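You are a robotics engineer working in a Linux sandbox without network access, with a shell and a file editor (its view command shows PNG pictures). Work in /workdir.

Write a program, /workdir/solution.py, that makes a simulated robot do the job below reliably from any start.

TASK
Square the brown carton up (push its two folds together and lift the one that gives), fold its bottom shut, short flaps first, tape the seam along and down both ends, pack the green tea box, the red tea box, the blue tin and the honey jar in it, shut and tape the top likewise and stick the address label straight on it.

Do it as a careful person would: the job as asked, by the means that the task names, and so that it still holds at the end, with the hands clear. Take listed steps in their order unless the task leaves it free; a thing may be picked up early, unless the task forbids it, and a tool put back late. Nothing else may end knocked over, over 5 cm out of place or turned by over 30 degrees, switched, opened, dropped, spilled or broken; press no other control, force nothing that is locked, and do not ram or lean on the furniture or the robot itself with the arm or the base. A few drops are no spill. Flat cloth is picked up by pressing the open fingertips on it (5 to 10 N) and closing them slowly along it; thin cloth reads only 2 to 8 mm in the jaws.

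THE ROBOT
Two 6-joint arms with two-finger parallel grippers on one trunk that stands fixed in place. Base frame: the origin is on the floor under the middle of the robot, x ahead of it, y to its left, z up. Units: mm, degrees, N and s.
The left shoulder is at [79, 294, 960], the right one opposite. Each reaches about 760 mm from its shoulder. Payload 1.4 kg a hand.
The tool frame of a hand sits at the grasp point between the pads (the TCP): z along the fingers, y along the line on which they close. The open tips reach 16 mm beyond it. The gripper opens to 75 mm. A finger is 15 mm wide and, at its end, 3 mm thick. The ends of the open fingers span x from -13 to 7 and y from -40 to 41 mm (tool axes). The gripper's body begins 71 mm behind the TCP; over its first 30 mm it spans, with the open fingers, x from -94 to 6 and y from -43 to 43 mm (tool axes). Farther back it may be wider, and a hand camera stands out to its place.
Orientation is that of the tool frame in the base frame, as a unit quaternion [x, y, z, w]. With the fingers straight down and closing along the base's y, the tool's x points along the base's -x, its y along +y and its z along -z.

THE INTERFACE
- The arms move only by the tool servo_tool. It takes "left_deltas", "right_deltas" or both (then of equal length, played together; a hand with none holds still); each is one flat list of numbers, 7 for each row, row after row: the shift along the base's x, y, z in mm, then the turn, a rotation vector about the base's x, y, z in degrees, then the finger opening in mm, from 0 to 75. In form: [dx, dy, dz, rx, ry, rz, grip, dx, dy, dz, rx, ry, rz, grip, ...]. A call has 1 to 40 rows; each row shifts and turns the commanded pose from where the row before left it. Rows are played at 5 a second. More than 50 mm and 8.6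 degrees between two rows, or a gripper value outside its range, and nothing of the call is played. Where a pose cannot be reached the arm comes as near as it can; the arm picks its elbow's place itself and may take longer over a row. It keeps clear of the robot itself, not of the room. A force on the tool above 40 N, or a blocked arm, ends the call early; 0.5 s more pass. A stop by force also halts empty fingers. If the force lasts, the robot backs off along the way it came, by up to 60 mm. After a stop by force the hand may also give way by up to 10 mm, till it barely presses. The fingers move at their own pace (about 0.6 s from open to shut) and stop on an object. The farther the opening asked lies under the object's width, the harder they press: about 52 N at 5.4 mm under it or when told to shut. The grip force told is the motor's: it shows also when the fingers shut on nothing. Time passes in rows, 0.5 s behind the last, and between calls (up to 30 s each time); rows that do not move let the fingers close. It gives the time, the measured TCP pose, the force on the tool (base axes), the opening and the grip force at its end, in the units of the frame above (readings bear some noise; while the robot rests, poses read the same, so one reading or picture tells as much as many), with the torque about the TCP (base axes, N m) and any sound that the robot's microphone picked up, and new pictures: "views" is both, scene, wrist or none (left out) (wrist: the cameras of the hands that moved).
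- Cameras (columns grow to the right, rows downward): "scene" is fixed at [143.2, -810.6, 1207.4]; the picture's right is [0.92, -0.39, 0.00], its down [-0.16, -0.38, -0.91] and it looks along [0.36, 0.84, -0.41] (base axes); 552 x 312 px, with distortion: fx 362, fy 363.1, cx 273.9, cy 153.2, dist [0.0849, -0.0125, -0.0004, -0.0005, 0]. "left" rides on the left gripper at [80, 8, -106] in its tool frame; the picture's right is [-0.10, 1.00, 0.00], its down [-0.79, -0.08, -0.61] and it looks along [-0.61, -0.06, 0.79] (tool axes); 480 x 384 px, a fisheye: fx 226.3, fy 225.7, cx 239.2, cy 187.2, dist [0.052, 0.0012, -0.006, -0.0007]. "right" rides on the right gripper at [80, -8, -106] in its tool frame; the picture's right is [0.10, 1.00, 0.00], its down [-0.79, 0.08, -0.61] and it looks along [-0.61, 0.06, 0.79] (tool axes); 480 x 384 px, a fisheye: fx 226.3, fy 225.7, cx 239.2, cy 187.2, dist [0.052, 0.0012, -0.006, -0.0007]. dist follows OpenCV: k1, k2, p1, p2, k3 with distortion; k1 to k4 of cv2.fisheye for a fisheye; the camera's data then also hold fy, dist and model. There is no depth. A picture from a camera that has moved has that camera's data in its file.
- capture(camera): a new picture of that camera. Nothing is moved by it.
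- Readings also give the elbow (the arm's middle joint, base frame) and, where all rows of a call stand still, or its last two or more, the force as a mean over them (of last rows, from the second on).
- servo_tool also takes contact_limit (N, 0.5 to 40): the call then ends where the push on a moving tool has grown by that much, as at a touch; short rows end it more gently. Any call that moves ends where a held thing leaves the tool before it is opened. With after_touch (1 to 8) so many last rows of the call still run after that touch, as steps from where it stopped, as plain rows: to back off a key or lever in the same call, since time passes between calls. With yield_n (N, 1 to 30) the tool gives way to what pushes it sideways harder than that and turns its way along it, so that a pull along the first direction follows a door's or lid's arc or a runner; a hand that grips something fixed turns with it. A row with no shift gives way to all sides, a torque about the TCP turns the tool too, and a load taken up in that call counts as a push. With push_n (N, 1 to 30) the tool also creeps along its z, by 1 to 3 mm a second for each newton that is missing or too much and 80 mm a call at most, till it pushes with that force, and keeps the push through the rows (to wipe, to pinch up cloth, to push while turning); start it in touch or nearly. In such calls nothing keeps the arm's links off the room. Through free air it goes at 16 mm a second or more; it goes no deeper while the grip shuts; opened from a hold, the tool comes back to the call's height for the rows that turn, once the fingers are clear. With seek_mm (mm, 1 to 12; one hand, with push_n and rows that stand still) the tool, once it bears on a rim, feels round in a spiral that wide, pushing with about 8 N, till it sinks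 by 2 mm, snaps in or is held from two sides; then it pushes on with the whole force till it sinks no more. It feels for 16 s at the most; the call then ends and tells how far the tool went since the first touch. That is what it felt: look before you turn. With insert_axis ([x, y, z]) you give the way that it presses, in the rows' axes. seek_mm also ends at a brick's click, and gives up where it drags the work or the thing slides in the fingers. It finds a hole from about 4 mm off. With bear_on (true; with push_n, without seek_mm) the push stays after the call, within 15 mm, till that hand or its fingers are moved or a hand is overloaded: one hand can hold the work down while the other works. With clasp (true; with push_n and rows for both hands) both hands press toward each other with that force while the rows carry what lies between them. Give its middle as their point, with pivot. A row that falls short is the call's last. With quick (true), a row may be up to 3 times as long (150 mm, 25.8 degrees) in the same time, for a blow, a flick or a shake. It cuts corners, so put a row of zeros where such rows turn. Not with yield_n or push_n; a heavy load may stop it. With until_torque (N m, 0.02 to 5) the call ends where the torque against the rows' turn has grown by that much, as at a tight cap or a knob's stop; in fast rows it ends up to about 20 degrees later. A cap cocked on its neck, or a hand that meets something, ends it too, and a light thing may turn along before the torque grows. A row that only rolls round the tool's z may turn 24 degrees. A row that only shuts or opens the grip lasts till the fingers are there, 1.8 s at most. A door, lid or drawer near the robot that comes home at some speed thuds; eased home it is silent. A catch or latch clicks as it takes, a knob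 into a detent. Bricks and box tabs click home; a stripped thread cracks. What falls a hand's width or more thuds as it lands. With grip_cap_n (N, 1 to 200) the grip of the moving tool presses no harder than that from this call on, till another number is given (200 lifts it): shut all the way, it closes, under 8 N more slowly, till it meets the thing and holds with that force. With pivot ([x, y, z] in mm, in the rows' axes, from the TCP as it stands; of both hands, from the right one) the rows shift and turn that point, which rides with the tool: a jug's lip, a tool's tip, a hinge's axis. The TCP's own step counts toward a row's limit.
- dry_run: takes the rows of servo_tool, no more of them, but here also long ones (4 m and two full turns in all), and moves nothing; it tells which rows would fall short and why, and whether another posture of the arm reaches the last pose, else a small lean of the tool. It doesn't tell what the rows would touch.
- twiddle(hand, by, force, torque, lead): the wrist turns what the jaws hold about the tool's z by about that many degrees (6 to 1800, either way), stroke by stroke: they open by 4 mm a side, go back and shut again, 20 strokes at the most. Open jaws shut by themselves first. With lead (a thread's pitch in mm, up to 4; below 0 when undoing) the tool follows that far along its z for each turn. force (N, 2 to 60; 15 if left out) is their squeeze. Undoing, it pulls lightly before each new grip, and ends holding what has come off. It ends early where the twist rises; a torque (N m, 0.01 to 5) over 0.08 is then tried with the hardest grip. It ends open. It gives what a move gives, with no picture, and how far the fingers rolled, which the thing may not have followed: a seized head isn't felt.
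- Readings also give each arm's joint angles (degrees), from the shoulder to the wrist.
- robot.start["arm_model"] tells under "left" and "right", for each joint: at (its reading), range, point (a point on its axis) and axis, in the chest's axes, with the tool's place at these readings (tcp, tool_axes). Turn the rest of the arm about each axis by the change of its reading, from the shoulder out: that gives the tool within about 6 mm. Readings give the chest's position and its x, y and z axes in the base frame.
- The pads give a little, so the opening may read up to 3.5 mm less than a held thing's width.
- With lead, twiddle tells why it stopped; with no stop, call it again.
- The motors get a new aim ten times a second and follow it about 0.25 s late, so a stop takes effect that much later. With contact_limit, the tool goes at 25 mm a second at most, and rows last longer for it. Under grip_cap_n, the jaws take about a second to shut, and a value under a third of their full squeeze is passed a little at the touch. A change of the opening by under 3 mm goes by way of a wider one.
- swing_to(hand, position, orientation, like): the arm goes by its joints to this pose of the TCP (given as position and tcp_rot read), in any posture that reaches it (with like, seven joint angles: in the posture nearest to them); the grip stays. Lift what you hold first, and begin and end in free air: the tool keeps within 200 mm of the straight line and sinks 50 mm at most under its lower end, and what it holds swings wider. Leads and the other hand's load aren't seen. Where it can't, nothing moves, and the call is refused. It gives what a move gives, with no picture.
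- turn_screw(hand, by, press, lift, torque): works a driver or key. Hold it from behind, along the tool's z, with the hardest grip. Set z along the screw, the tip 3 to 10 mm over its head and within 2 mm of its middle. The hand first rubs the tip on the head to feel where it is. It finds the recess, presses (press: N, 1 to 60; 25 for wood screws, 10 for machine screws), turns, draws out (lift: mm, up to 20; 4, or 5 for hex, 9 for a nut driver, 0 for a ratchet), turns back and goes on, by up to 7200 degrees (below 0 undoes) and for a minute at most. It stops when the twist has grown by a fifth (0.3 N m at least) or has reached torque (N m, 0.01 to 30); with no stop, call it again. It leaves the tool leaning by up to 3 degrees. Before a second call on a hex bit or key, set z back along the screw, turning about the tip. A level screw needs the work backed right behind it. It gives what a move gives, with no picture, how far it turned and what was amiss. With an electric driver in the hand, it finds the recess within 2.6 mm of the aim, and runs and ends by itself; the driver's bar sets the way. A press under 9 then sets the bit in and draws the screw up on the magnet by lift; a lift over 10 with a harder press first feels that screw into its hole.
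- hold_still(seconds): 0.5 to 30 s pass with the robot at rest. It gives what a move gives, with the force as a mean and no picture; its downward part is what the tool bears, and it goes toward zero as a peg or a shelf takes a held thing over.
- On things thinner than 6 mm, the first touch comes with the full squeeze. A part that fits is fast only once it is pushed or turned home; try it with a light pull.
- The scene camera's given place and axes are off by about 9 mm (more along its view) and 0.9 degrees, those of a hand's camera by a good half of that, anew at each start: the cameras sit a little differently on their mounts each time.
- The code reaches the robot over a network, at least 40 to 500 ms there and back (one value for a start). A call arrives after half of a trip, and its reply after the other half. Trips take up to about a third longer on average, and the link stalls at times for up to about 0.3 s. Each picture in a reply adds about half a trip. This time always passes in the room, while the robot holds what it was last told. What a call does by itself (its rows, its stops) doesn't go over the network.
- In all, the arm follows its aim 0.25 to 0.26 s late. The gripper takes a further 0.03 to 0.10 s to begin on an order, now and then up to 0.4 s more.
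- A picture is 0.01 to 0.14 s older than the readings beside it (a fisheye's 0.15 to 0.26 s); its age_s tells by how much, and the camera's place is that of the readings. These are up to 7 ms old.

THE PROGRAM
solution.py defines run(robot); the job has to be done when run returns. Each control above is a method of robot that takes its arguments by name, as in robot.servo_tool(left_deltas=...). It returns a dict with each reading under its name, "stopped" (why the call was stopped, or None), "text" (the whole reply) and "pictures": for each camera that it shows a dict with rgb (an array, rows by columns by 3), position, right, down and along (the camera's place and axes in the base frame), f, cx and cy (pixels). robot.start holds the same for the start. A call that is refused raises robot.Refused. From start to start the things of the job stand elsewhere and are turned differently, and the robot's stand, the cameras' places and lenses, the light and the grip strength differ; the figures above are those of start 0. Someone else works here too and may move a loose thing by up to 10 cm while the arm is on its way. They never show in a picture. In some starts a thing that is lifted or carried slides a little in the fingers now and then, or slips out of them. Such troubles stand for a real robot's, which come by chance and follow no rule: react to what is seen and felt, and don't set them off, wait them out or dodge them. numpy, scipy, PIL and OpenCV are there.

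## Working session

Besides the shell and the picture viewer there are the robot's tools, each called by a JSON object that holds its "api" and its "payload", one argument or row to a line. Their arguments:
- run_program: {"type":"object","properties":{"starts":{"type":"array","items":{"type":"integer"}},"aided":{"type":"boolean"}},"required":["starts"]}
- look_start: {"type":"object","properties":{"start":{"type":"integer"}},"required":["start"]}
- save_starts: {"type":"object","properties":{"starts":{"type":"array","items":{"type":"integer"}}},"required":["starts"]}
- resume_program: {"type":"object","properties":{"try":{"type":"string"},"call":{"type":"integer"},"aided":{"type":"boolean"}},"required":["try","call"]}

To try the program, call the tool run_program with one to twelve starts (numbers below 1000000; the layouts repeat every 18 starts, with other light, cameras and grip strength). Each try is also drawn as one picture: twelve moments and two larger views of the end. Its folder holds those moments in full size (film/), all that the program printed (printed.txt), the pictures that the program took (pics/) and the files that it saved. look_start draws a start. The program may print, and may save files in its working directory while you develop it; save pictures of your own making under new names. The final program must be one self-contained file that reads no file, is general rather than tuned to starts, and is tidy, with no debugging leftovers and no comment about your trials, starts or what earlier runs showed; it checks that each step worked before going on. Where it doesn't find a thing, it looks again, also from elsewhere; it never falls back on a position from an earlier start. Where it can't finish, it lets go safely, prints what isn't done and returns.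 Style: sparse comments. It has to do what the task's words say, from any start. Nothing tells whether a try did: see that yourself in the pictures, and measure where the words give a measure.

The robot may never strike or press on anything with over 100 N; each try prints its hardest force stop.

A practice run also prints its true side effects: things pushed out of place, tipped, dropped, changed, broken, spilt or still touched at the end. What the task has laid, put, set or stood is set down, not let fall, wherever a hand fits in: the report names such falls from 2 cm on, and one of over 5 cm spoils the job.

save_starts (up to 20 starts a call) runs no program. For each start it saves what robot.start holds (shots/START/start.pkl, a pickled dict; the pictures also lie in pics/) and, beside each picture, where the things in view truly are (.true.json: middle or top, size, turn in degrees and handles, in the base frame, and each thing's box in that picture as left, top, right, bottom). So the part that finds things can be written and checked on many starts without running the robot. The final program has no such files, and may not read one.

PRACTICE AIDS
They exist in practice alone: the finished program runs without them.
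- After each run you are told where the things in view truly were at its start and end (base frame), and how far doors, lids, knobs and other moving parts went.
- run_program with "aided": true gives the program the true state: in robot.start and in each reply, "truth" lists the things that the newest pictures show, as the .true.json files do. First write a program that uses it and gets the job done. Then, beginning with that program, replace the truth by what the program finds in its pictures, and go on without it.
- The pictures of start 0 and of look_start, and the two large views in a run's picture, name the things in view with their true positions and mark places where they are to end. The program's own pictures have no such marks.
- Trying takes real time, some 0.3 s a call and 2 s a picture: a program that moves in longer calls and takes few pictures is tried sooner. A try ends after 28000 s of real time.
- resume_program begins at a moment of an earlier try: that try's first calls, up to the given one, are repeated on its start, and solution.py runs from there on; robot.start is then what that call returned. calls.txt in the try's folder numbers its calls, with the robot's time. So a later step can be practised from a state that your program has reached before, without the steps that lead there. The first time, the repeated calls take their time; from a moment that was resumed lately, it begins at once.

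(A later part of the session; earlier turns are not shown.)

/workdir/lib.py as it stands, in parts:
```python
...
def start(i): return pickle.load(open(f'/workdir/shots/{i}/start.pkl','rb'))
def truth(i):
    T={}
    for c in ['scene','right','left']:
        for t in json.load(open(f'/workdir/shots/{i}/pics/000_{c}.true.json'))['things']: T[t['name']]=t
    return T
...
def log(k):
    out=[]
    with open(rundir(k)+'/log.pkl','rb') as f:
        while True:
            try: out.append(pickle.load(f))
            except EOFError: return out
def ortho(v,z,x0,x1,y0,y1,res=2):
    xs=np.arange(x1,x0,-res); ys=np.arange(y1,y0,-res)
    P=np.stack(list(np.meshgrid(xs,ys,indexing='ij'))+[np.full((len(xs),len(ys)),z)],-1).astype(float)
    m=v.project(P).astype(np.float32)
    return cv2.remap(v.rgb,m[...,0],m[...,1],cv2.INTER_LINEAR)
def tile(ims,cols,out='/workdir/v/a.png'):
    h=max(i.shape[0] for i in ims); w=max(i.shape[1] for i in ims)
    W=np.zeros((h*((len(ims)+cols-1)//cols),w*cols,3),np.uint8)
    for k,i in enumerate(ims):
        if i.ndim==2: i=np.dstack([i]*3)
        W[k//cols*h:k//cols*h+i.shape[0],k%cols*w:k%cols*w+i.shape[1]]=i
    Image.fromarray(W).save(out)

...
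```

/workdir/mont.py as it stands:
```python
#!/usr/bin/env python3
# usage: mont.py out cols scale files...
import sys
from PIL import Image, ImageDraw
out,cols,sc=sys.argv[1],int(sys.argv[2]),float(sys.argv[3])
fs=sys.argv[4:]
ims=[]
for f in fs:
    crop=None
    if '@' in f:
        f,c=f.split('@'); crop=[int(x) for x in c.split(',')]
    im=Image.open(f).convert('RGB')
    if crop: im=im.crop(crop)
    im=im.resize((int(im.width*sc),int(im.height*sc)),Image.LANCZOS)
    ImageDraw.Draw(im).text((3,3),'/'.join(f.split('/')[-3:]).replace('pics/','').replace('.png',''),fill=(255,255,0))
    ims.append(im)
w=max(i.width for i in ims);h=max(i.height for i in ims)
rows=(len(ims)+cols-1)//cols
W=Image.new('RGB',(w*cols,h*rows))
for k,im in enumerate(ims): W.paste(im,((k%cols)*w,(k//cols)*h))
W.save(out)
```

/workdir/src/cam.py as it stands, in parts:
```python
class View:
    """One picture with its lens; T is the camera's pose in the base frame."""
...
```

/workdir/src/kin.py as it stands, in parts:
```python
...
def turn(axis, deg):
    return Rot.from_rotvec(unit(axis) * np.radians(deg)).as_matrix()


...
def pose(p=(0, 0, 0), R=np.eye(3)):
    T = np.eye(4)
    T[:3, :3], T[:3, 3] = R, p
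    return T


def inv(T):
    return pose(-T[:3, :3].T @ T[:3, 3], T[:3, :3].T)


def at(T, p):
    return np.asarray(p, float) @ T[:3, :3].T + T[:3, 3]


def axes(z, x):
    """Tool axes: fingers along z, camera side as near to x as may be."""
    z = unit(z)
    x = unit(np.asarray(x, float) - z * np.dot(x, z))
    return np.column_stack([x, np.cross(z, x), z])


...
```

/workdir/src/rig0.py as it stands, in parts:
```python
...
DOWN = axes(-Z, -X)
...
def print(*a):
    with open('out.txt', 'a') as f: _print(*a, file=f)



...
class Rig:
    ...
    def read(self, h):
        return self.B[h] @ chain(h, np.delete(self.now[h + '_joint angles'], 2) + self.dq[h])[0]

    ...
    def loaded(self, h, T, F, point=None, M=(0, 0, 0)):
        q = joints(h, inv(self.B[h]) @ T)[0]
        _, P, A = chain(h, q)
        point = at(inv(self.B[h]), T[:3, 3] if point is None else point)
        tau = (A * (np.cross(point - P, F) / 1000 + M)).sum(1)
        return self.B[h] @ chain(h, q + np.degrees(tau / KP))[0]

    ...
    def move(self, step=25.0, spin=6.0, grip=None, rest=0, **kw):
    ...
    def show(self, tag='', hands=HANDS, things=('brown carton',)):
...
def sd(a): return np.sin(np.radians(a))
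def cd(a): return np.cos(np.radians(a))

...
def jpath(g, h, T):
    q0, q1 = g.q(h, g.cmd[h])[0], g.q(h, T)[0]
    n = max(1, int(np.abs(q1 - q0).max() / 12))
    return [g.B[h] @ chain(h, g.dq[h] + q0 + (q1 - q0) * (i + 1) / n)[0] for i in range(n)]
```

```bash
cd /workdir && ./last
```

```text
runs/023_start0 04:14:18
#29 t42 30 | r [ 379 -343 840] e[ 10 -19 -10] F[ 2 -4 -0] o75 lw28.4 rb2.1
#30 t44 40 | r [ 375 -330 861] e[ 9 -18 -9] F[ 2 -3 -0] o75 lw38.2 rb2.9
#31 t46 50 | r [ 370 -310 880] e[ 6 -14 -7] F[ 2 -2 0] o75 lw49.3 rb4
#32 t48 60 | r [ 365 -289 894] e[ 5 -11 -7] F[ 5 -3 -2] o75 lw59 rb4
    tips [  24.1 -125.4    2.8] [ 179.1 -104.9  120.7] -76.0
#33 t50 ('back', 50) | r [ 368 -308 881] e[ 0 -2 -1] F[-1 -0 -0] o75 lw50.6 rb4
#34 t52 ('back', 40) | r [ 372 -325 864] e[ 1 -3 -1] F[ 0 -1 2] o75 lw41.5 rb3.2
#35 t54 ('back', 30) | r [ 375 -337 845] e[ 1 -3 0] F[-1 -0 1] o75 lw33.4 rb2.5
#36 t55 ('back', 20) | r [ 376 -345 824] e[-0 -1 1] F[-3 1 0] o75 lw25.8 rb1.7
#37 t58 30 | r [ 374 -334 844] e[ 5 -10 -6] F[ 1 -3 0] o75 lw34.1 rb1.7
#38 t60 40 | r [ 370 -319 864] e[ 4 -8 -6] F[ 1 -2 -0] o75 lw43.5 rb2.2
#39 t62 50 | r [ 366 -303 880] e[ 3 -7 -6] F[ 5 -2 -2] o75 lw52.2 rb3.2
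#40 t63 60 | r [ 363 -286 893] e[ 3 -8 -8] F[ 2 -2 -1] o75 fb-1.9 lw59.6 rb3.7
#41 t65 70 | r [ 359 -266 903] e[ 3 -8 -8] F[ 2 -2 -2] o75 fb-2.4 lw68.3 rb5.2
#42 t67 80 | r [ 354 -246 910] e[ 2 -8 -7] F[-0 -3 -3] o75 fb-2.4 lw77.7 rb5.2
#43 t69 90 | r [ 349 -224 914] e[ 2 -7 -5] F[ 2 -2 -0] o75 fb-2.4 lw87.6 rb5
    tips [  24.5 -126.6    2.7] [ 112.6 -105.8  141.1] -76.0
#44 t71 ('back', 80) | r [ 354 -248 913] e[-1 -3 -1] F[-2 -0 -1] o75 fb-1.4 lw78.6 rb4.6
#45 t73 ('back', 70) | r [ 358 -268 907] e[-1 -1 -1] F[-3 0 -0] o75 lw70.1 rb4.2
#46 t74 ('back', 60) | r [ 364 -288 897] e[-0 -1 0] F[-4 2 -1] o75 lw61 rb3.3
#47 t76 ('back', 50) | r [ 368 -306 883] e[-0 -0 1] F[-2 1 -1] o75 lw52.5 rb2.7
#48 t78 ('back', 40) | r [ 370 -321 866] e[-1 0 1] F[-1 1 0] o75 lw44 rb1.9
#49 t80 ('back', 30) | r [ 373 -334 848] e[-1 1 3] F[0 0 1] o75 lw35.9 rb1.5
#50 t81 ('back', 20) | r [ 377 -343 826] e[0 1 3] F[0 0 2] o75 lw32.7 rb1.4
#51 t84 30 | r [ 369 -326 847] e[ 1 -2 -3] F[ 2 -1 -0] o75 lw37.9 rb1.4
#52 t86 40 | r [ 367 -315 865] e[ 0 -4 -5] F[ 0 -1 -1] o75 lw45.6 rb1.7
#53 t87 50 | r [ 364 -299 883] e[ 1 -3 -3] F[ 4 -2 -2] o75 lw54.7 rb1.8
#54 t89 60 | r [ 361 -283 896] e[ 1 -5 -4] F[ 2 -1 -0] o75 lw62.5 rb2.5
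#55 t91 70 | r [ 357 -265 907] e[ 1 -6 -4] F[ 3 -2 -1] o75 fb-1.1 lw71.2 rb2.9
#56 t93 80 | r [ 352 -244 912] e[ 1 -6 -5] F[ 1 -2 -0] o75 fb-1.1 lw80.1 rb3.5
#57 t95 90 | r [ 348 -224 915] e[ 0 -7 -4] F[ 2 -2 -1] o75 fb-1.1 lw88.5 rb4.1
#58 t97 100 | r [ 343 -202 914] e[-0 -7 -2] F[ 4 -2 -1] o75 fb-1 lw97.7 rb4.1
#59 t99 110 | r [ 340 -180 907] e[ 1 -5 -2] F[ 3 -2 2] o75 lw107.1 rb4.1
#60 t101 120 | r [ 334 -158 897] e[-1 -3 0] F[ 1 -0 1] o75 lw116.9 rb4.1
    tips [  24.4 -125.7    1.8] [  46.5 -103.1  125. ] -76.0
#61 t102 ('back', 110) | r [ 338 -178 906] e[-2 -0 -2] F[-1 -1 -1] o75 lw108.8 rb3.6
#62 t104 ('back', 100) | r [ 344 -200 915] e[-1 -1 0] F[-3 -0 0] o75 lw99.2 rb3.2
#63 t106 ('back', 90) | r [ 349 -223 917] e[-0 -1 -0] F[-4 1 -1] o75 lw89.8 rb2.8
#64 t108 ('back', 80) | r [ 354 -245 915] e[-0 0 1] F[-1 0 -0] o75 lw81.2 rb2.4
#65 t109 ('back', 70) | r [ 359 -265 908] e[-1 2 1] F[-2 0 -0] o75 lw72.6 rb1.9
#66 t111 ('back', 60) | r [ 364 -285 898] e[-0 2 2] F[-3 1 -0] o75 lw63.4 rb1.5
#67 t113 ('back', 50) | r [ 367 -304 885] e[-1 2 2] F[1 0 1] o75 lw58.7 rb1.4
#68 t114 | l [ 305 -162 753] e[-0 5 -1] F[-0 0 8] o0 | r [ 367 -304 884] e[-1 1 2] F[-2 1 0] o75 | ton [431, -114, 742] y-76.0 t0 lw58.7 rb1.4
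```

```bash
cd /workdir && cat > exp/e1.py <<'EOF'

def run(robot):
    g = Rig(robot, 0, (23, 60))
    def frame():
        c = g.truth['inside']
        return pose([c['top'][0], c['top'][1], 740], turn(Z, c['yaw'])) @ pose([0,45,0])
    C = frame()
    def P(p, R, tip): return C @ pose(p, R) @ pose(-np.array(tip, float))
    tl = [-3, 0, 16]
    RR = axes([-sd(28), 0, -cd(28)], -Y); tr = [-3, -39, 16]
    def tp(): print('    tips', at(inv(frame()), at(g.read('left'), tl)), at(inv(frame()), at(g.read('right'), tr)), g.truth['inside']['yaw'])
    def arc(a, F=1):
        T = P([110+140*cd(a)+4*sd(a), -100, 3+140*sd(a)-4*cd(a)], RR, tr)
        return g.loaded('right', T, F*(C[:3,:3]@[-2.5*sd(a),0,2.5*cd(a)]), at(T,tr))
    g.move(right=[arc(a, .4) for a in range(110, 40, -10)], step=12)
    up = pose([0,0,30])@g.read('left')
    RL = axes([0.35, sd(40), -cd(40)], -X)
    g.move(left=up); g.show('up')
    g.move(right=pose([0,-120,60])@g.cmd['right'])
    # push the carton away a little so that the left hand gets out
    g.move(left=pose([0,0,190])@g.cmd['left'], step=8, views='scene'); g.show('out')
    g.move(left=jpath(g, 'left', pose([300,250,1000], DOWN)))
    C = frame()
    def arc(a, F=0):
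        T = P([90+150*cd(a), 0, 7+150*sd(a)], RR, tr)
        return g.loaded('right', T, C[:3,:3]@[-F*.4*sd(a),0,-F], at(T,tr))
    for top in (140, 155, 170):
        C = frame(); a0 = int(g.truth['left wall']['now'])
        g.move(right=[pose([0,0,40])@arc(a0), arc(a0)])
        g.move(right=[arc(a, 6) for a in range(a0, top, 5)] + [arc(top, 6)], step=8, views='scene'); g.show(top, ['right'])
        g.move(right=[arc(a, 2) for a in range(top, top-70, -5)]+[pose([0,0,30])@arc(top-70)], step=8, rest=3, views='scene'); g.show('back', ['right'])
        if g.truth['left wall']['now'] > 86: break
    g.move(right=g.cmd['right'], rest=30); g.show('later', ['right'])
EOF
./mk exp/e1.py; python fake.py 0 23 60
```

```text
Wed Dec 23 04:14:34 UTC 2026
   !! r [-27.  40.  64.  94.  70. -47.] -6
   #63 ['']
--
   !! r [-24.  38.  68.  92.  69. -44.] -4
   #66 ['']
```

{"api": "resume_program", "payload": {
  "try": "runs/023_start0",
  "call": 60,
  "aided": true
}}

```text
start 0: the program crashed; ended at 108 s after 3 calls; force stops 0; side effects: none; picture: runs/024_start0/film.png
truly, at the start (base frame, mm): brown carton middle [430.0, -130.0, 742.0], turned -79.0 degrees; green tea box middle [384.0, 87.0, 760.0], turned -159.0 degrees; brown carton inside top [386.0, -139.0, 818.0], turned -79.0 degrees; red tea box middle [380.0, 195.0, 760.0], turned -153.0 degrees; blue tin middle [530.0, 77.0, 760.0], turned -5.0 degrees; honey jar middle [532.0, 250.0, 760.0], turned 75.0 degrees; address label middle [664.0, 185.0, 815.0], turned -104.0 degrees; brown carton left bottom flap middle [340.0, -112.0, 748.0], turned to 0.0 degrees (shut 90.0, open 0.0); brown carton front bottom flap middle [342.0, -147.0, 742.0], turned to 0.0 degrees (shut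 90.0, open 0.0); brown carton left wall middle [423.0, -96.0, 748.0], turned to 2.0 degrees (shut 90.0, open 0.0); brown carton back bottom flap middle [371.0, -294.0, 751.0], turned to 0.0 degrees (shut 90.0, open 0.0); brown carton left top flap middle [506.0, -80.0, 748.0], turned to 0.0 degrees (shut 90.0, open 0.0); label feeder middle [689.0, 179.0, 777.0], turned -104.0 degrees; brown carton right bottom flap middle [381.0, -328.0, 744.0], turned to -0.0 degrees (shut 90.0, open 0.0); brown carton back wall middle [458.0, -277.0, 751.0], turned to 178.0 degrees (shut 90.0, open 0.0); brown carton front top flap middle [517.0, -113.0, 742.0], turned to 0.0 degrees (shut 90.0, open 0.0)
truly, at the end (base frame, mm): brown carton middle [428.0, -109.0, 742.0], turned -78.0 degrees; green tea box middle [384.0, 87.0, 760.0], turned -159.0 degrees; brown carton inside top [385.0, -118.0, 819.0], turned -78.0 degrees; red tea box middle [380.0, 195.0, 760.0], turned -153.0 degrees; honey jar middle [532.0, 250.0, 760.0], turned 75.0 degrees; address label middle [664.0, 185.0, 815.0], turned -104.0 degrees; brown carton front bottom flap middle [341.0, -128.0, 742.0], turned to -0.0 degrees (shut 90.0, open 0.0); brown carton left bottom flap middle [331.0, -59.0, 807.0], turned to 0.1 degrees (shut 90.0, open 0.0); brown carton back bottom flap middle [359.0, -211.0, 869.0], turned to -0.5 degrees (shut 90.0, open 0.0); brown carton left wall middle [414.0, -42.0, 807.0], turned to 55.4 degrees (shut 90.0, open 0.0); brown carton right bottom flap middle [377.0, -277.0, 805.0], turned to 1.3 degrees (shut 90.0, open 0.0); brown carton back wall middle [446.0, -192.0, 869.0], turned to 124.6 degrees (shut 90.0, open 0.0); brown carton right wall middle [461.0, -260.0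, 804.0], turned to 55.4 degrees (shut 90.0, open 0.0); brown carton front top flap middle [515.0, -90.0, 742.0], turned to 0.6 degrees (shut 90.0, open 0.0); red tape gun middle [523.0, -436.0, 769.0], turned 20.0 degrees; brown carton left top flap middle [497.0, -24.0, 807.0], turned to 0.0 degrees (shut 90.0, open 0.0)
truly, parts that move: brown carton left bottom flap turns from 90 (shut) to 0 (open) degrees: 0 at the start, 0 to 0.1 on the way, 0.1 at the end; brown carton front bottom flap turns from 90 (shut) to 0 (open) degrees: 0 at the start, -2.4 to 0 on the way, -0 at the end; brown carton left wall turns from 90 (shut) to 0 (open) degrees: 2 at the start, 2 to 116.9 on the way, 55.4 at the end; brown carton back bottom flap turns from 90 (shut) to 0 (open) degrees: 0 at the start, -0.6 to 0 on the way, -0.5 at the end; brown carton left top flap turns from 90 (shut) to 0 (open) degrees: 0 at the start, 0 to 0 on the way, 0 at the end; brown carton right bottom flap turns from 90 (shut) to 0 (open) degrees: -0 at the start, -0 to 5.2 on the way, 1.3 at the end; brown carton back wall turns from 90 (shut) to 0 (open) degrees: 178 at the start, 63.1 to 178 on the way, 124.6 at the end; brown carton front top flap turns from 90 (shut) to 0 (open) degrees: 0 at the start, 0 to 0.6 on the way, 0.6 at the end
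Traceback (most recent call last):
  File "solution.py", line 324, in run
    g.move(right=pose([0,-120,60])@g.cmd['right'])
    ~~~~~~^^^^^^^^^^^^^^^^^^^^^^^^^^^^^^^^^^^^^^^^
  File "solution.py", line 263, in move
    return self.play(paths, **kw)
           ~~~~~~~~~^^^^^^^^^^^^^
  File "solution.py", line 243, in play
    if 'contact_limit' not in opts: raise RuntimeError('broke')
                                    ^^^^^^^^^^^^^^^^^^^^^^^^^^^
RuntimeError: broke
```

```bash
cd /workdir && ./last; ./pv 3 .8 '*scene'
```

```text
runs/024_start0 04:16:20
#62 t107 up | l [ 295 -146 754] e[-10 16 -29] F[-0 2 2] o0 | r [ 370 -305 885] e[-2 2 2] F[-1 1 0] o75 lw55.4 rb1.3
   !! r [-27.  40.  64.  94.  70. -47.] -6
   #63 ['right hand out of reach, approached as far as the arm can: row 5 (row 5: joint 4 at its end (1 is at the shoulder); short by 7.0 mm and 0.0 degrees)']Traceback (most recent call last):
  File "/workdir/./mont.py", line 12, in <module>
    im=Image.open(f).convert('RGB')
       ~~~~~~~~~~^^^
    fp = builtins.open(filename, "rb")
FileNotFoundError: [Errno 2] No such file or directory: 'runs/024_start0/pics/*scene.png'
```

View /workdir/v/a.png

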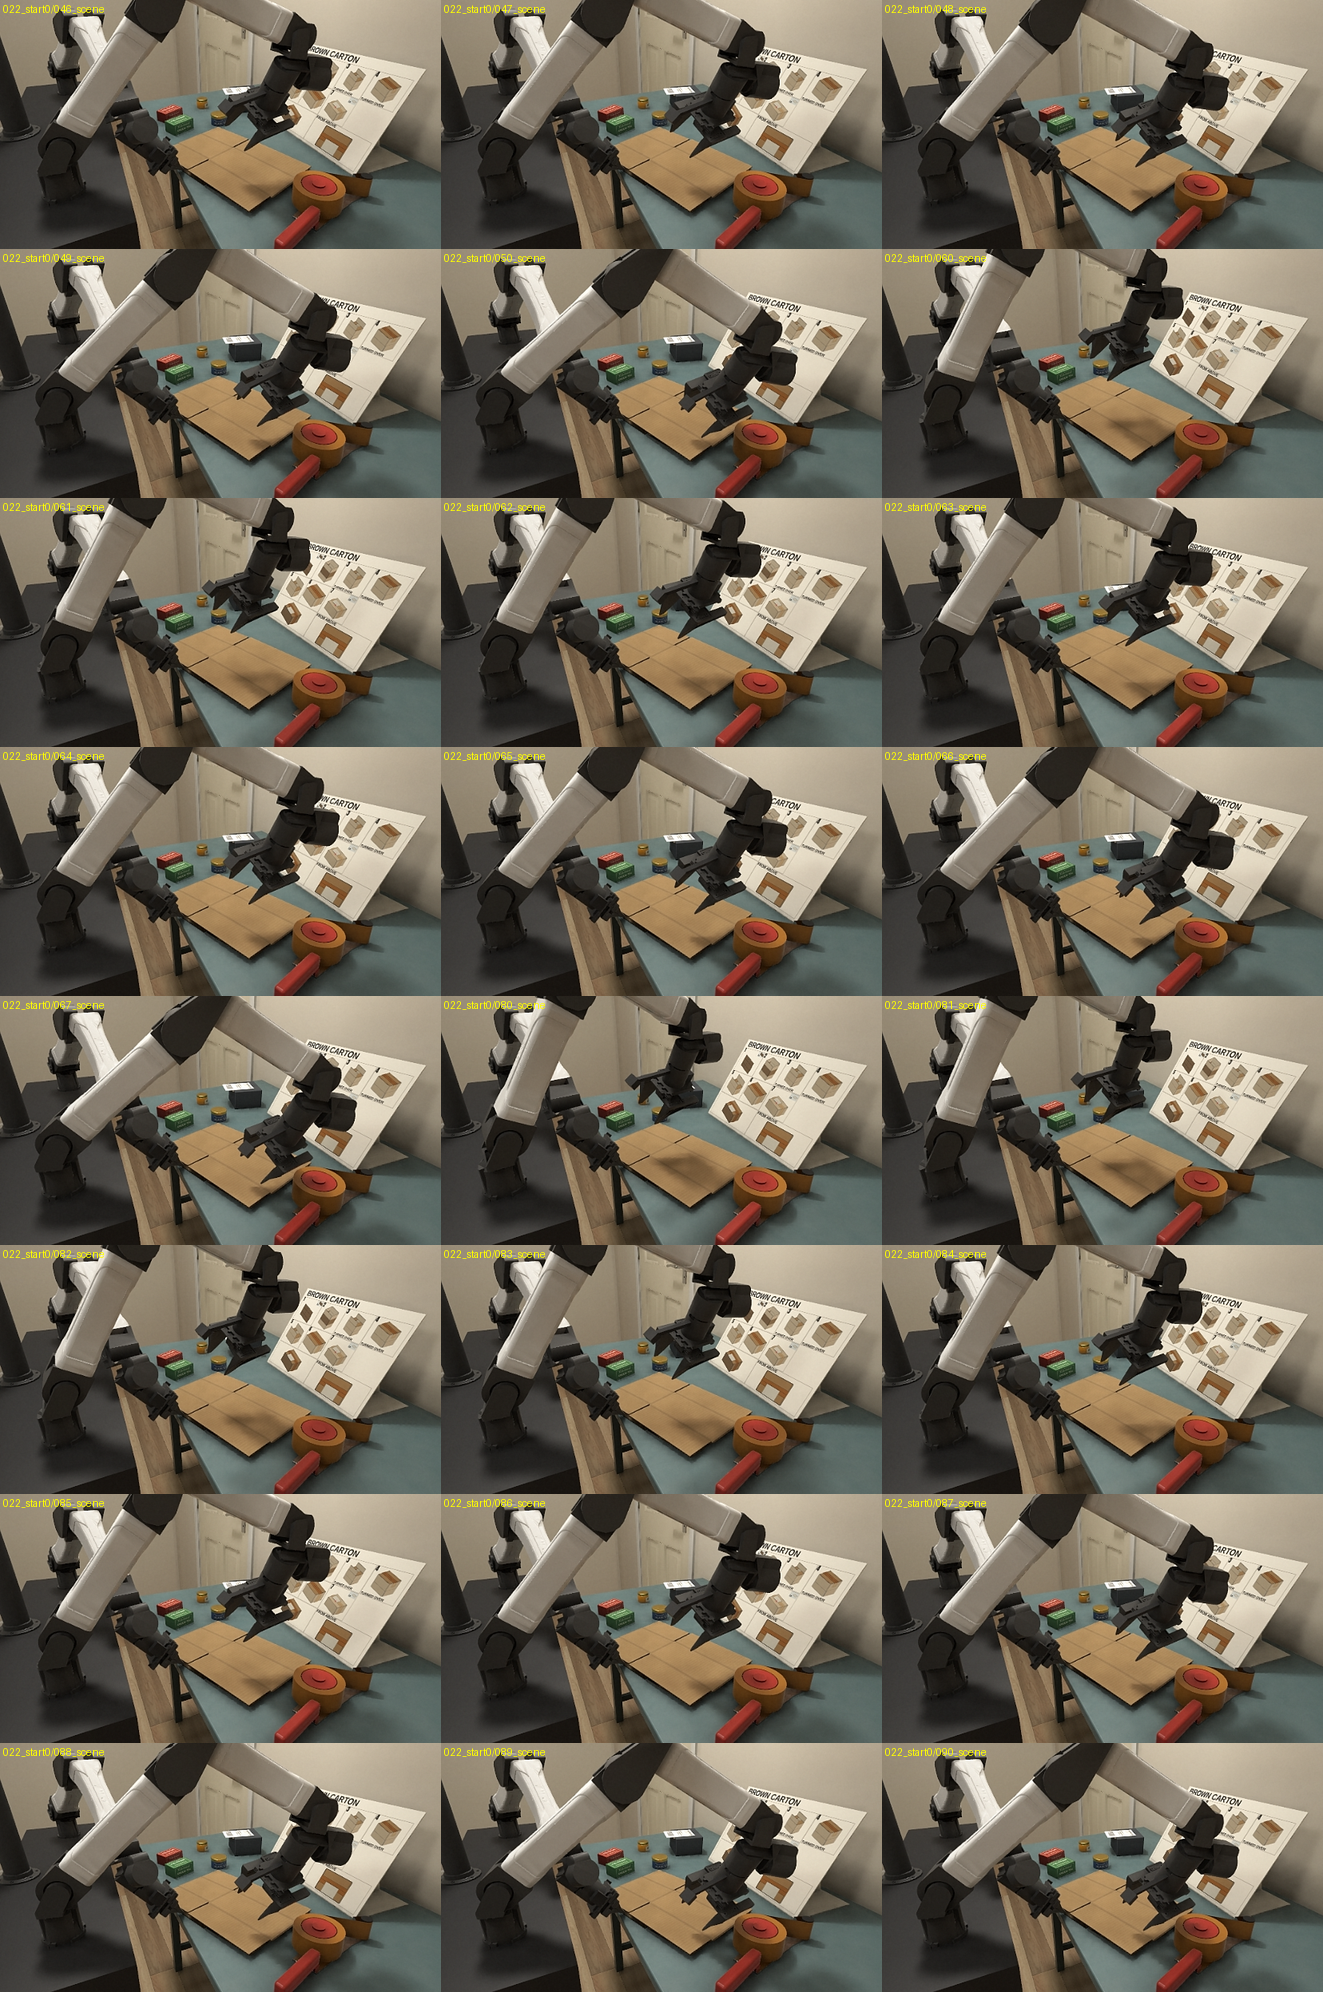

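```bash
cd /workdir && sed -i 's#^./mont.py#rm -f v/a.png; ./mont.py#' pv
python -c "
from lib import *
for e in log(16):
    for t in e['truth']:
        if 'leaf' in t['name']: l=t
print(l)
ims=[]
for i in range(18):
    s=start(i); T=truth(i)
    if 'carton leaflet' in T: print(i,T['carton leaflet']['centre'],T['carton leaflet']['yaw'])
    im=ortho(View(s['pictures']['scene']),740,140,900,-750,550,3.5)
    for x in range(200,900,100):
        for y in range(-700,550,100): cv2.circle(im,(int((550-y)/3.5),int((900-x)/3.5)),2 if y==0 or x==500 else 1,(0,255,0),-1)
    cv2.putText(im,str(i),(2,14),0,.5,(255,255,0)); ims.append(im)
tile(ims,4)
"
```

```text
{'name': 'carton leaflet', 'centre': [663.0, -300.0, 873.0], 'size': [420.0, 193.0, 265.0], 'yaw': -90.0, 'tilt': 0, 'foot_top_z': [740.0, 1005.0]}
4 [620.0, -157.0, 873.0] -98.0
```

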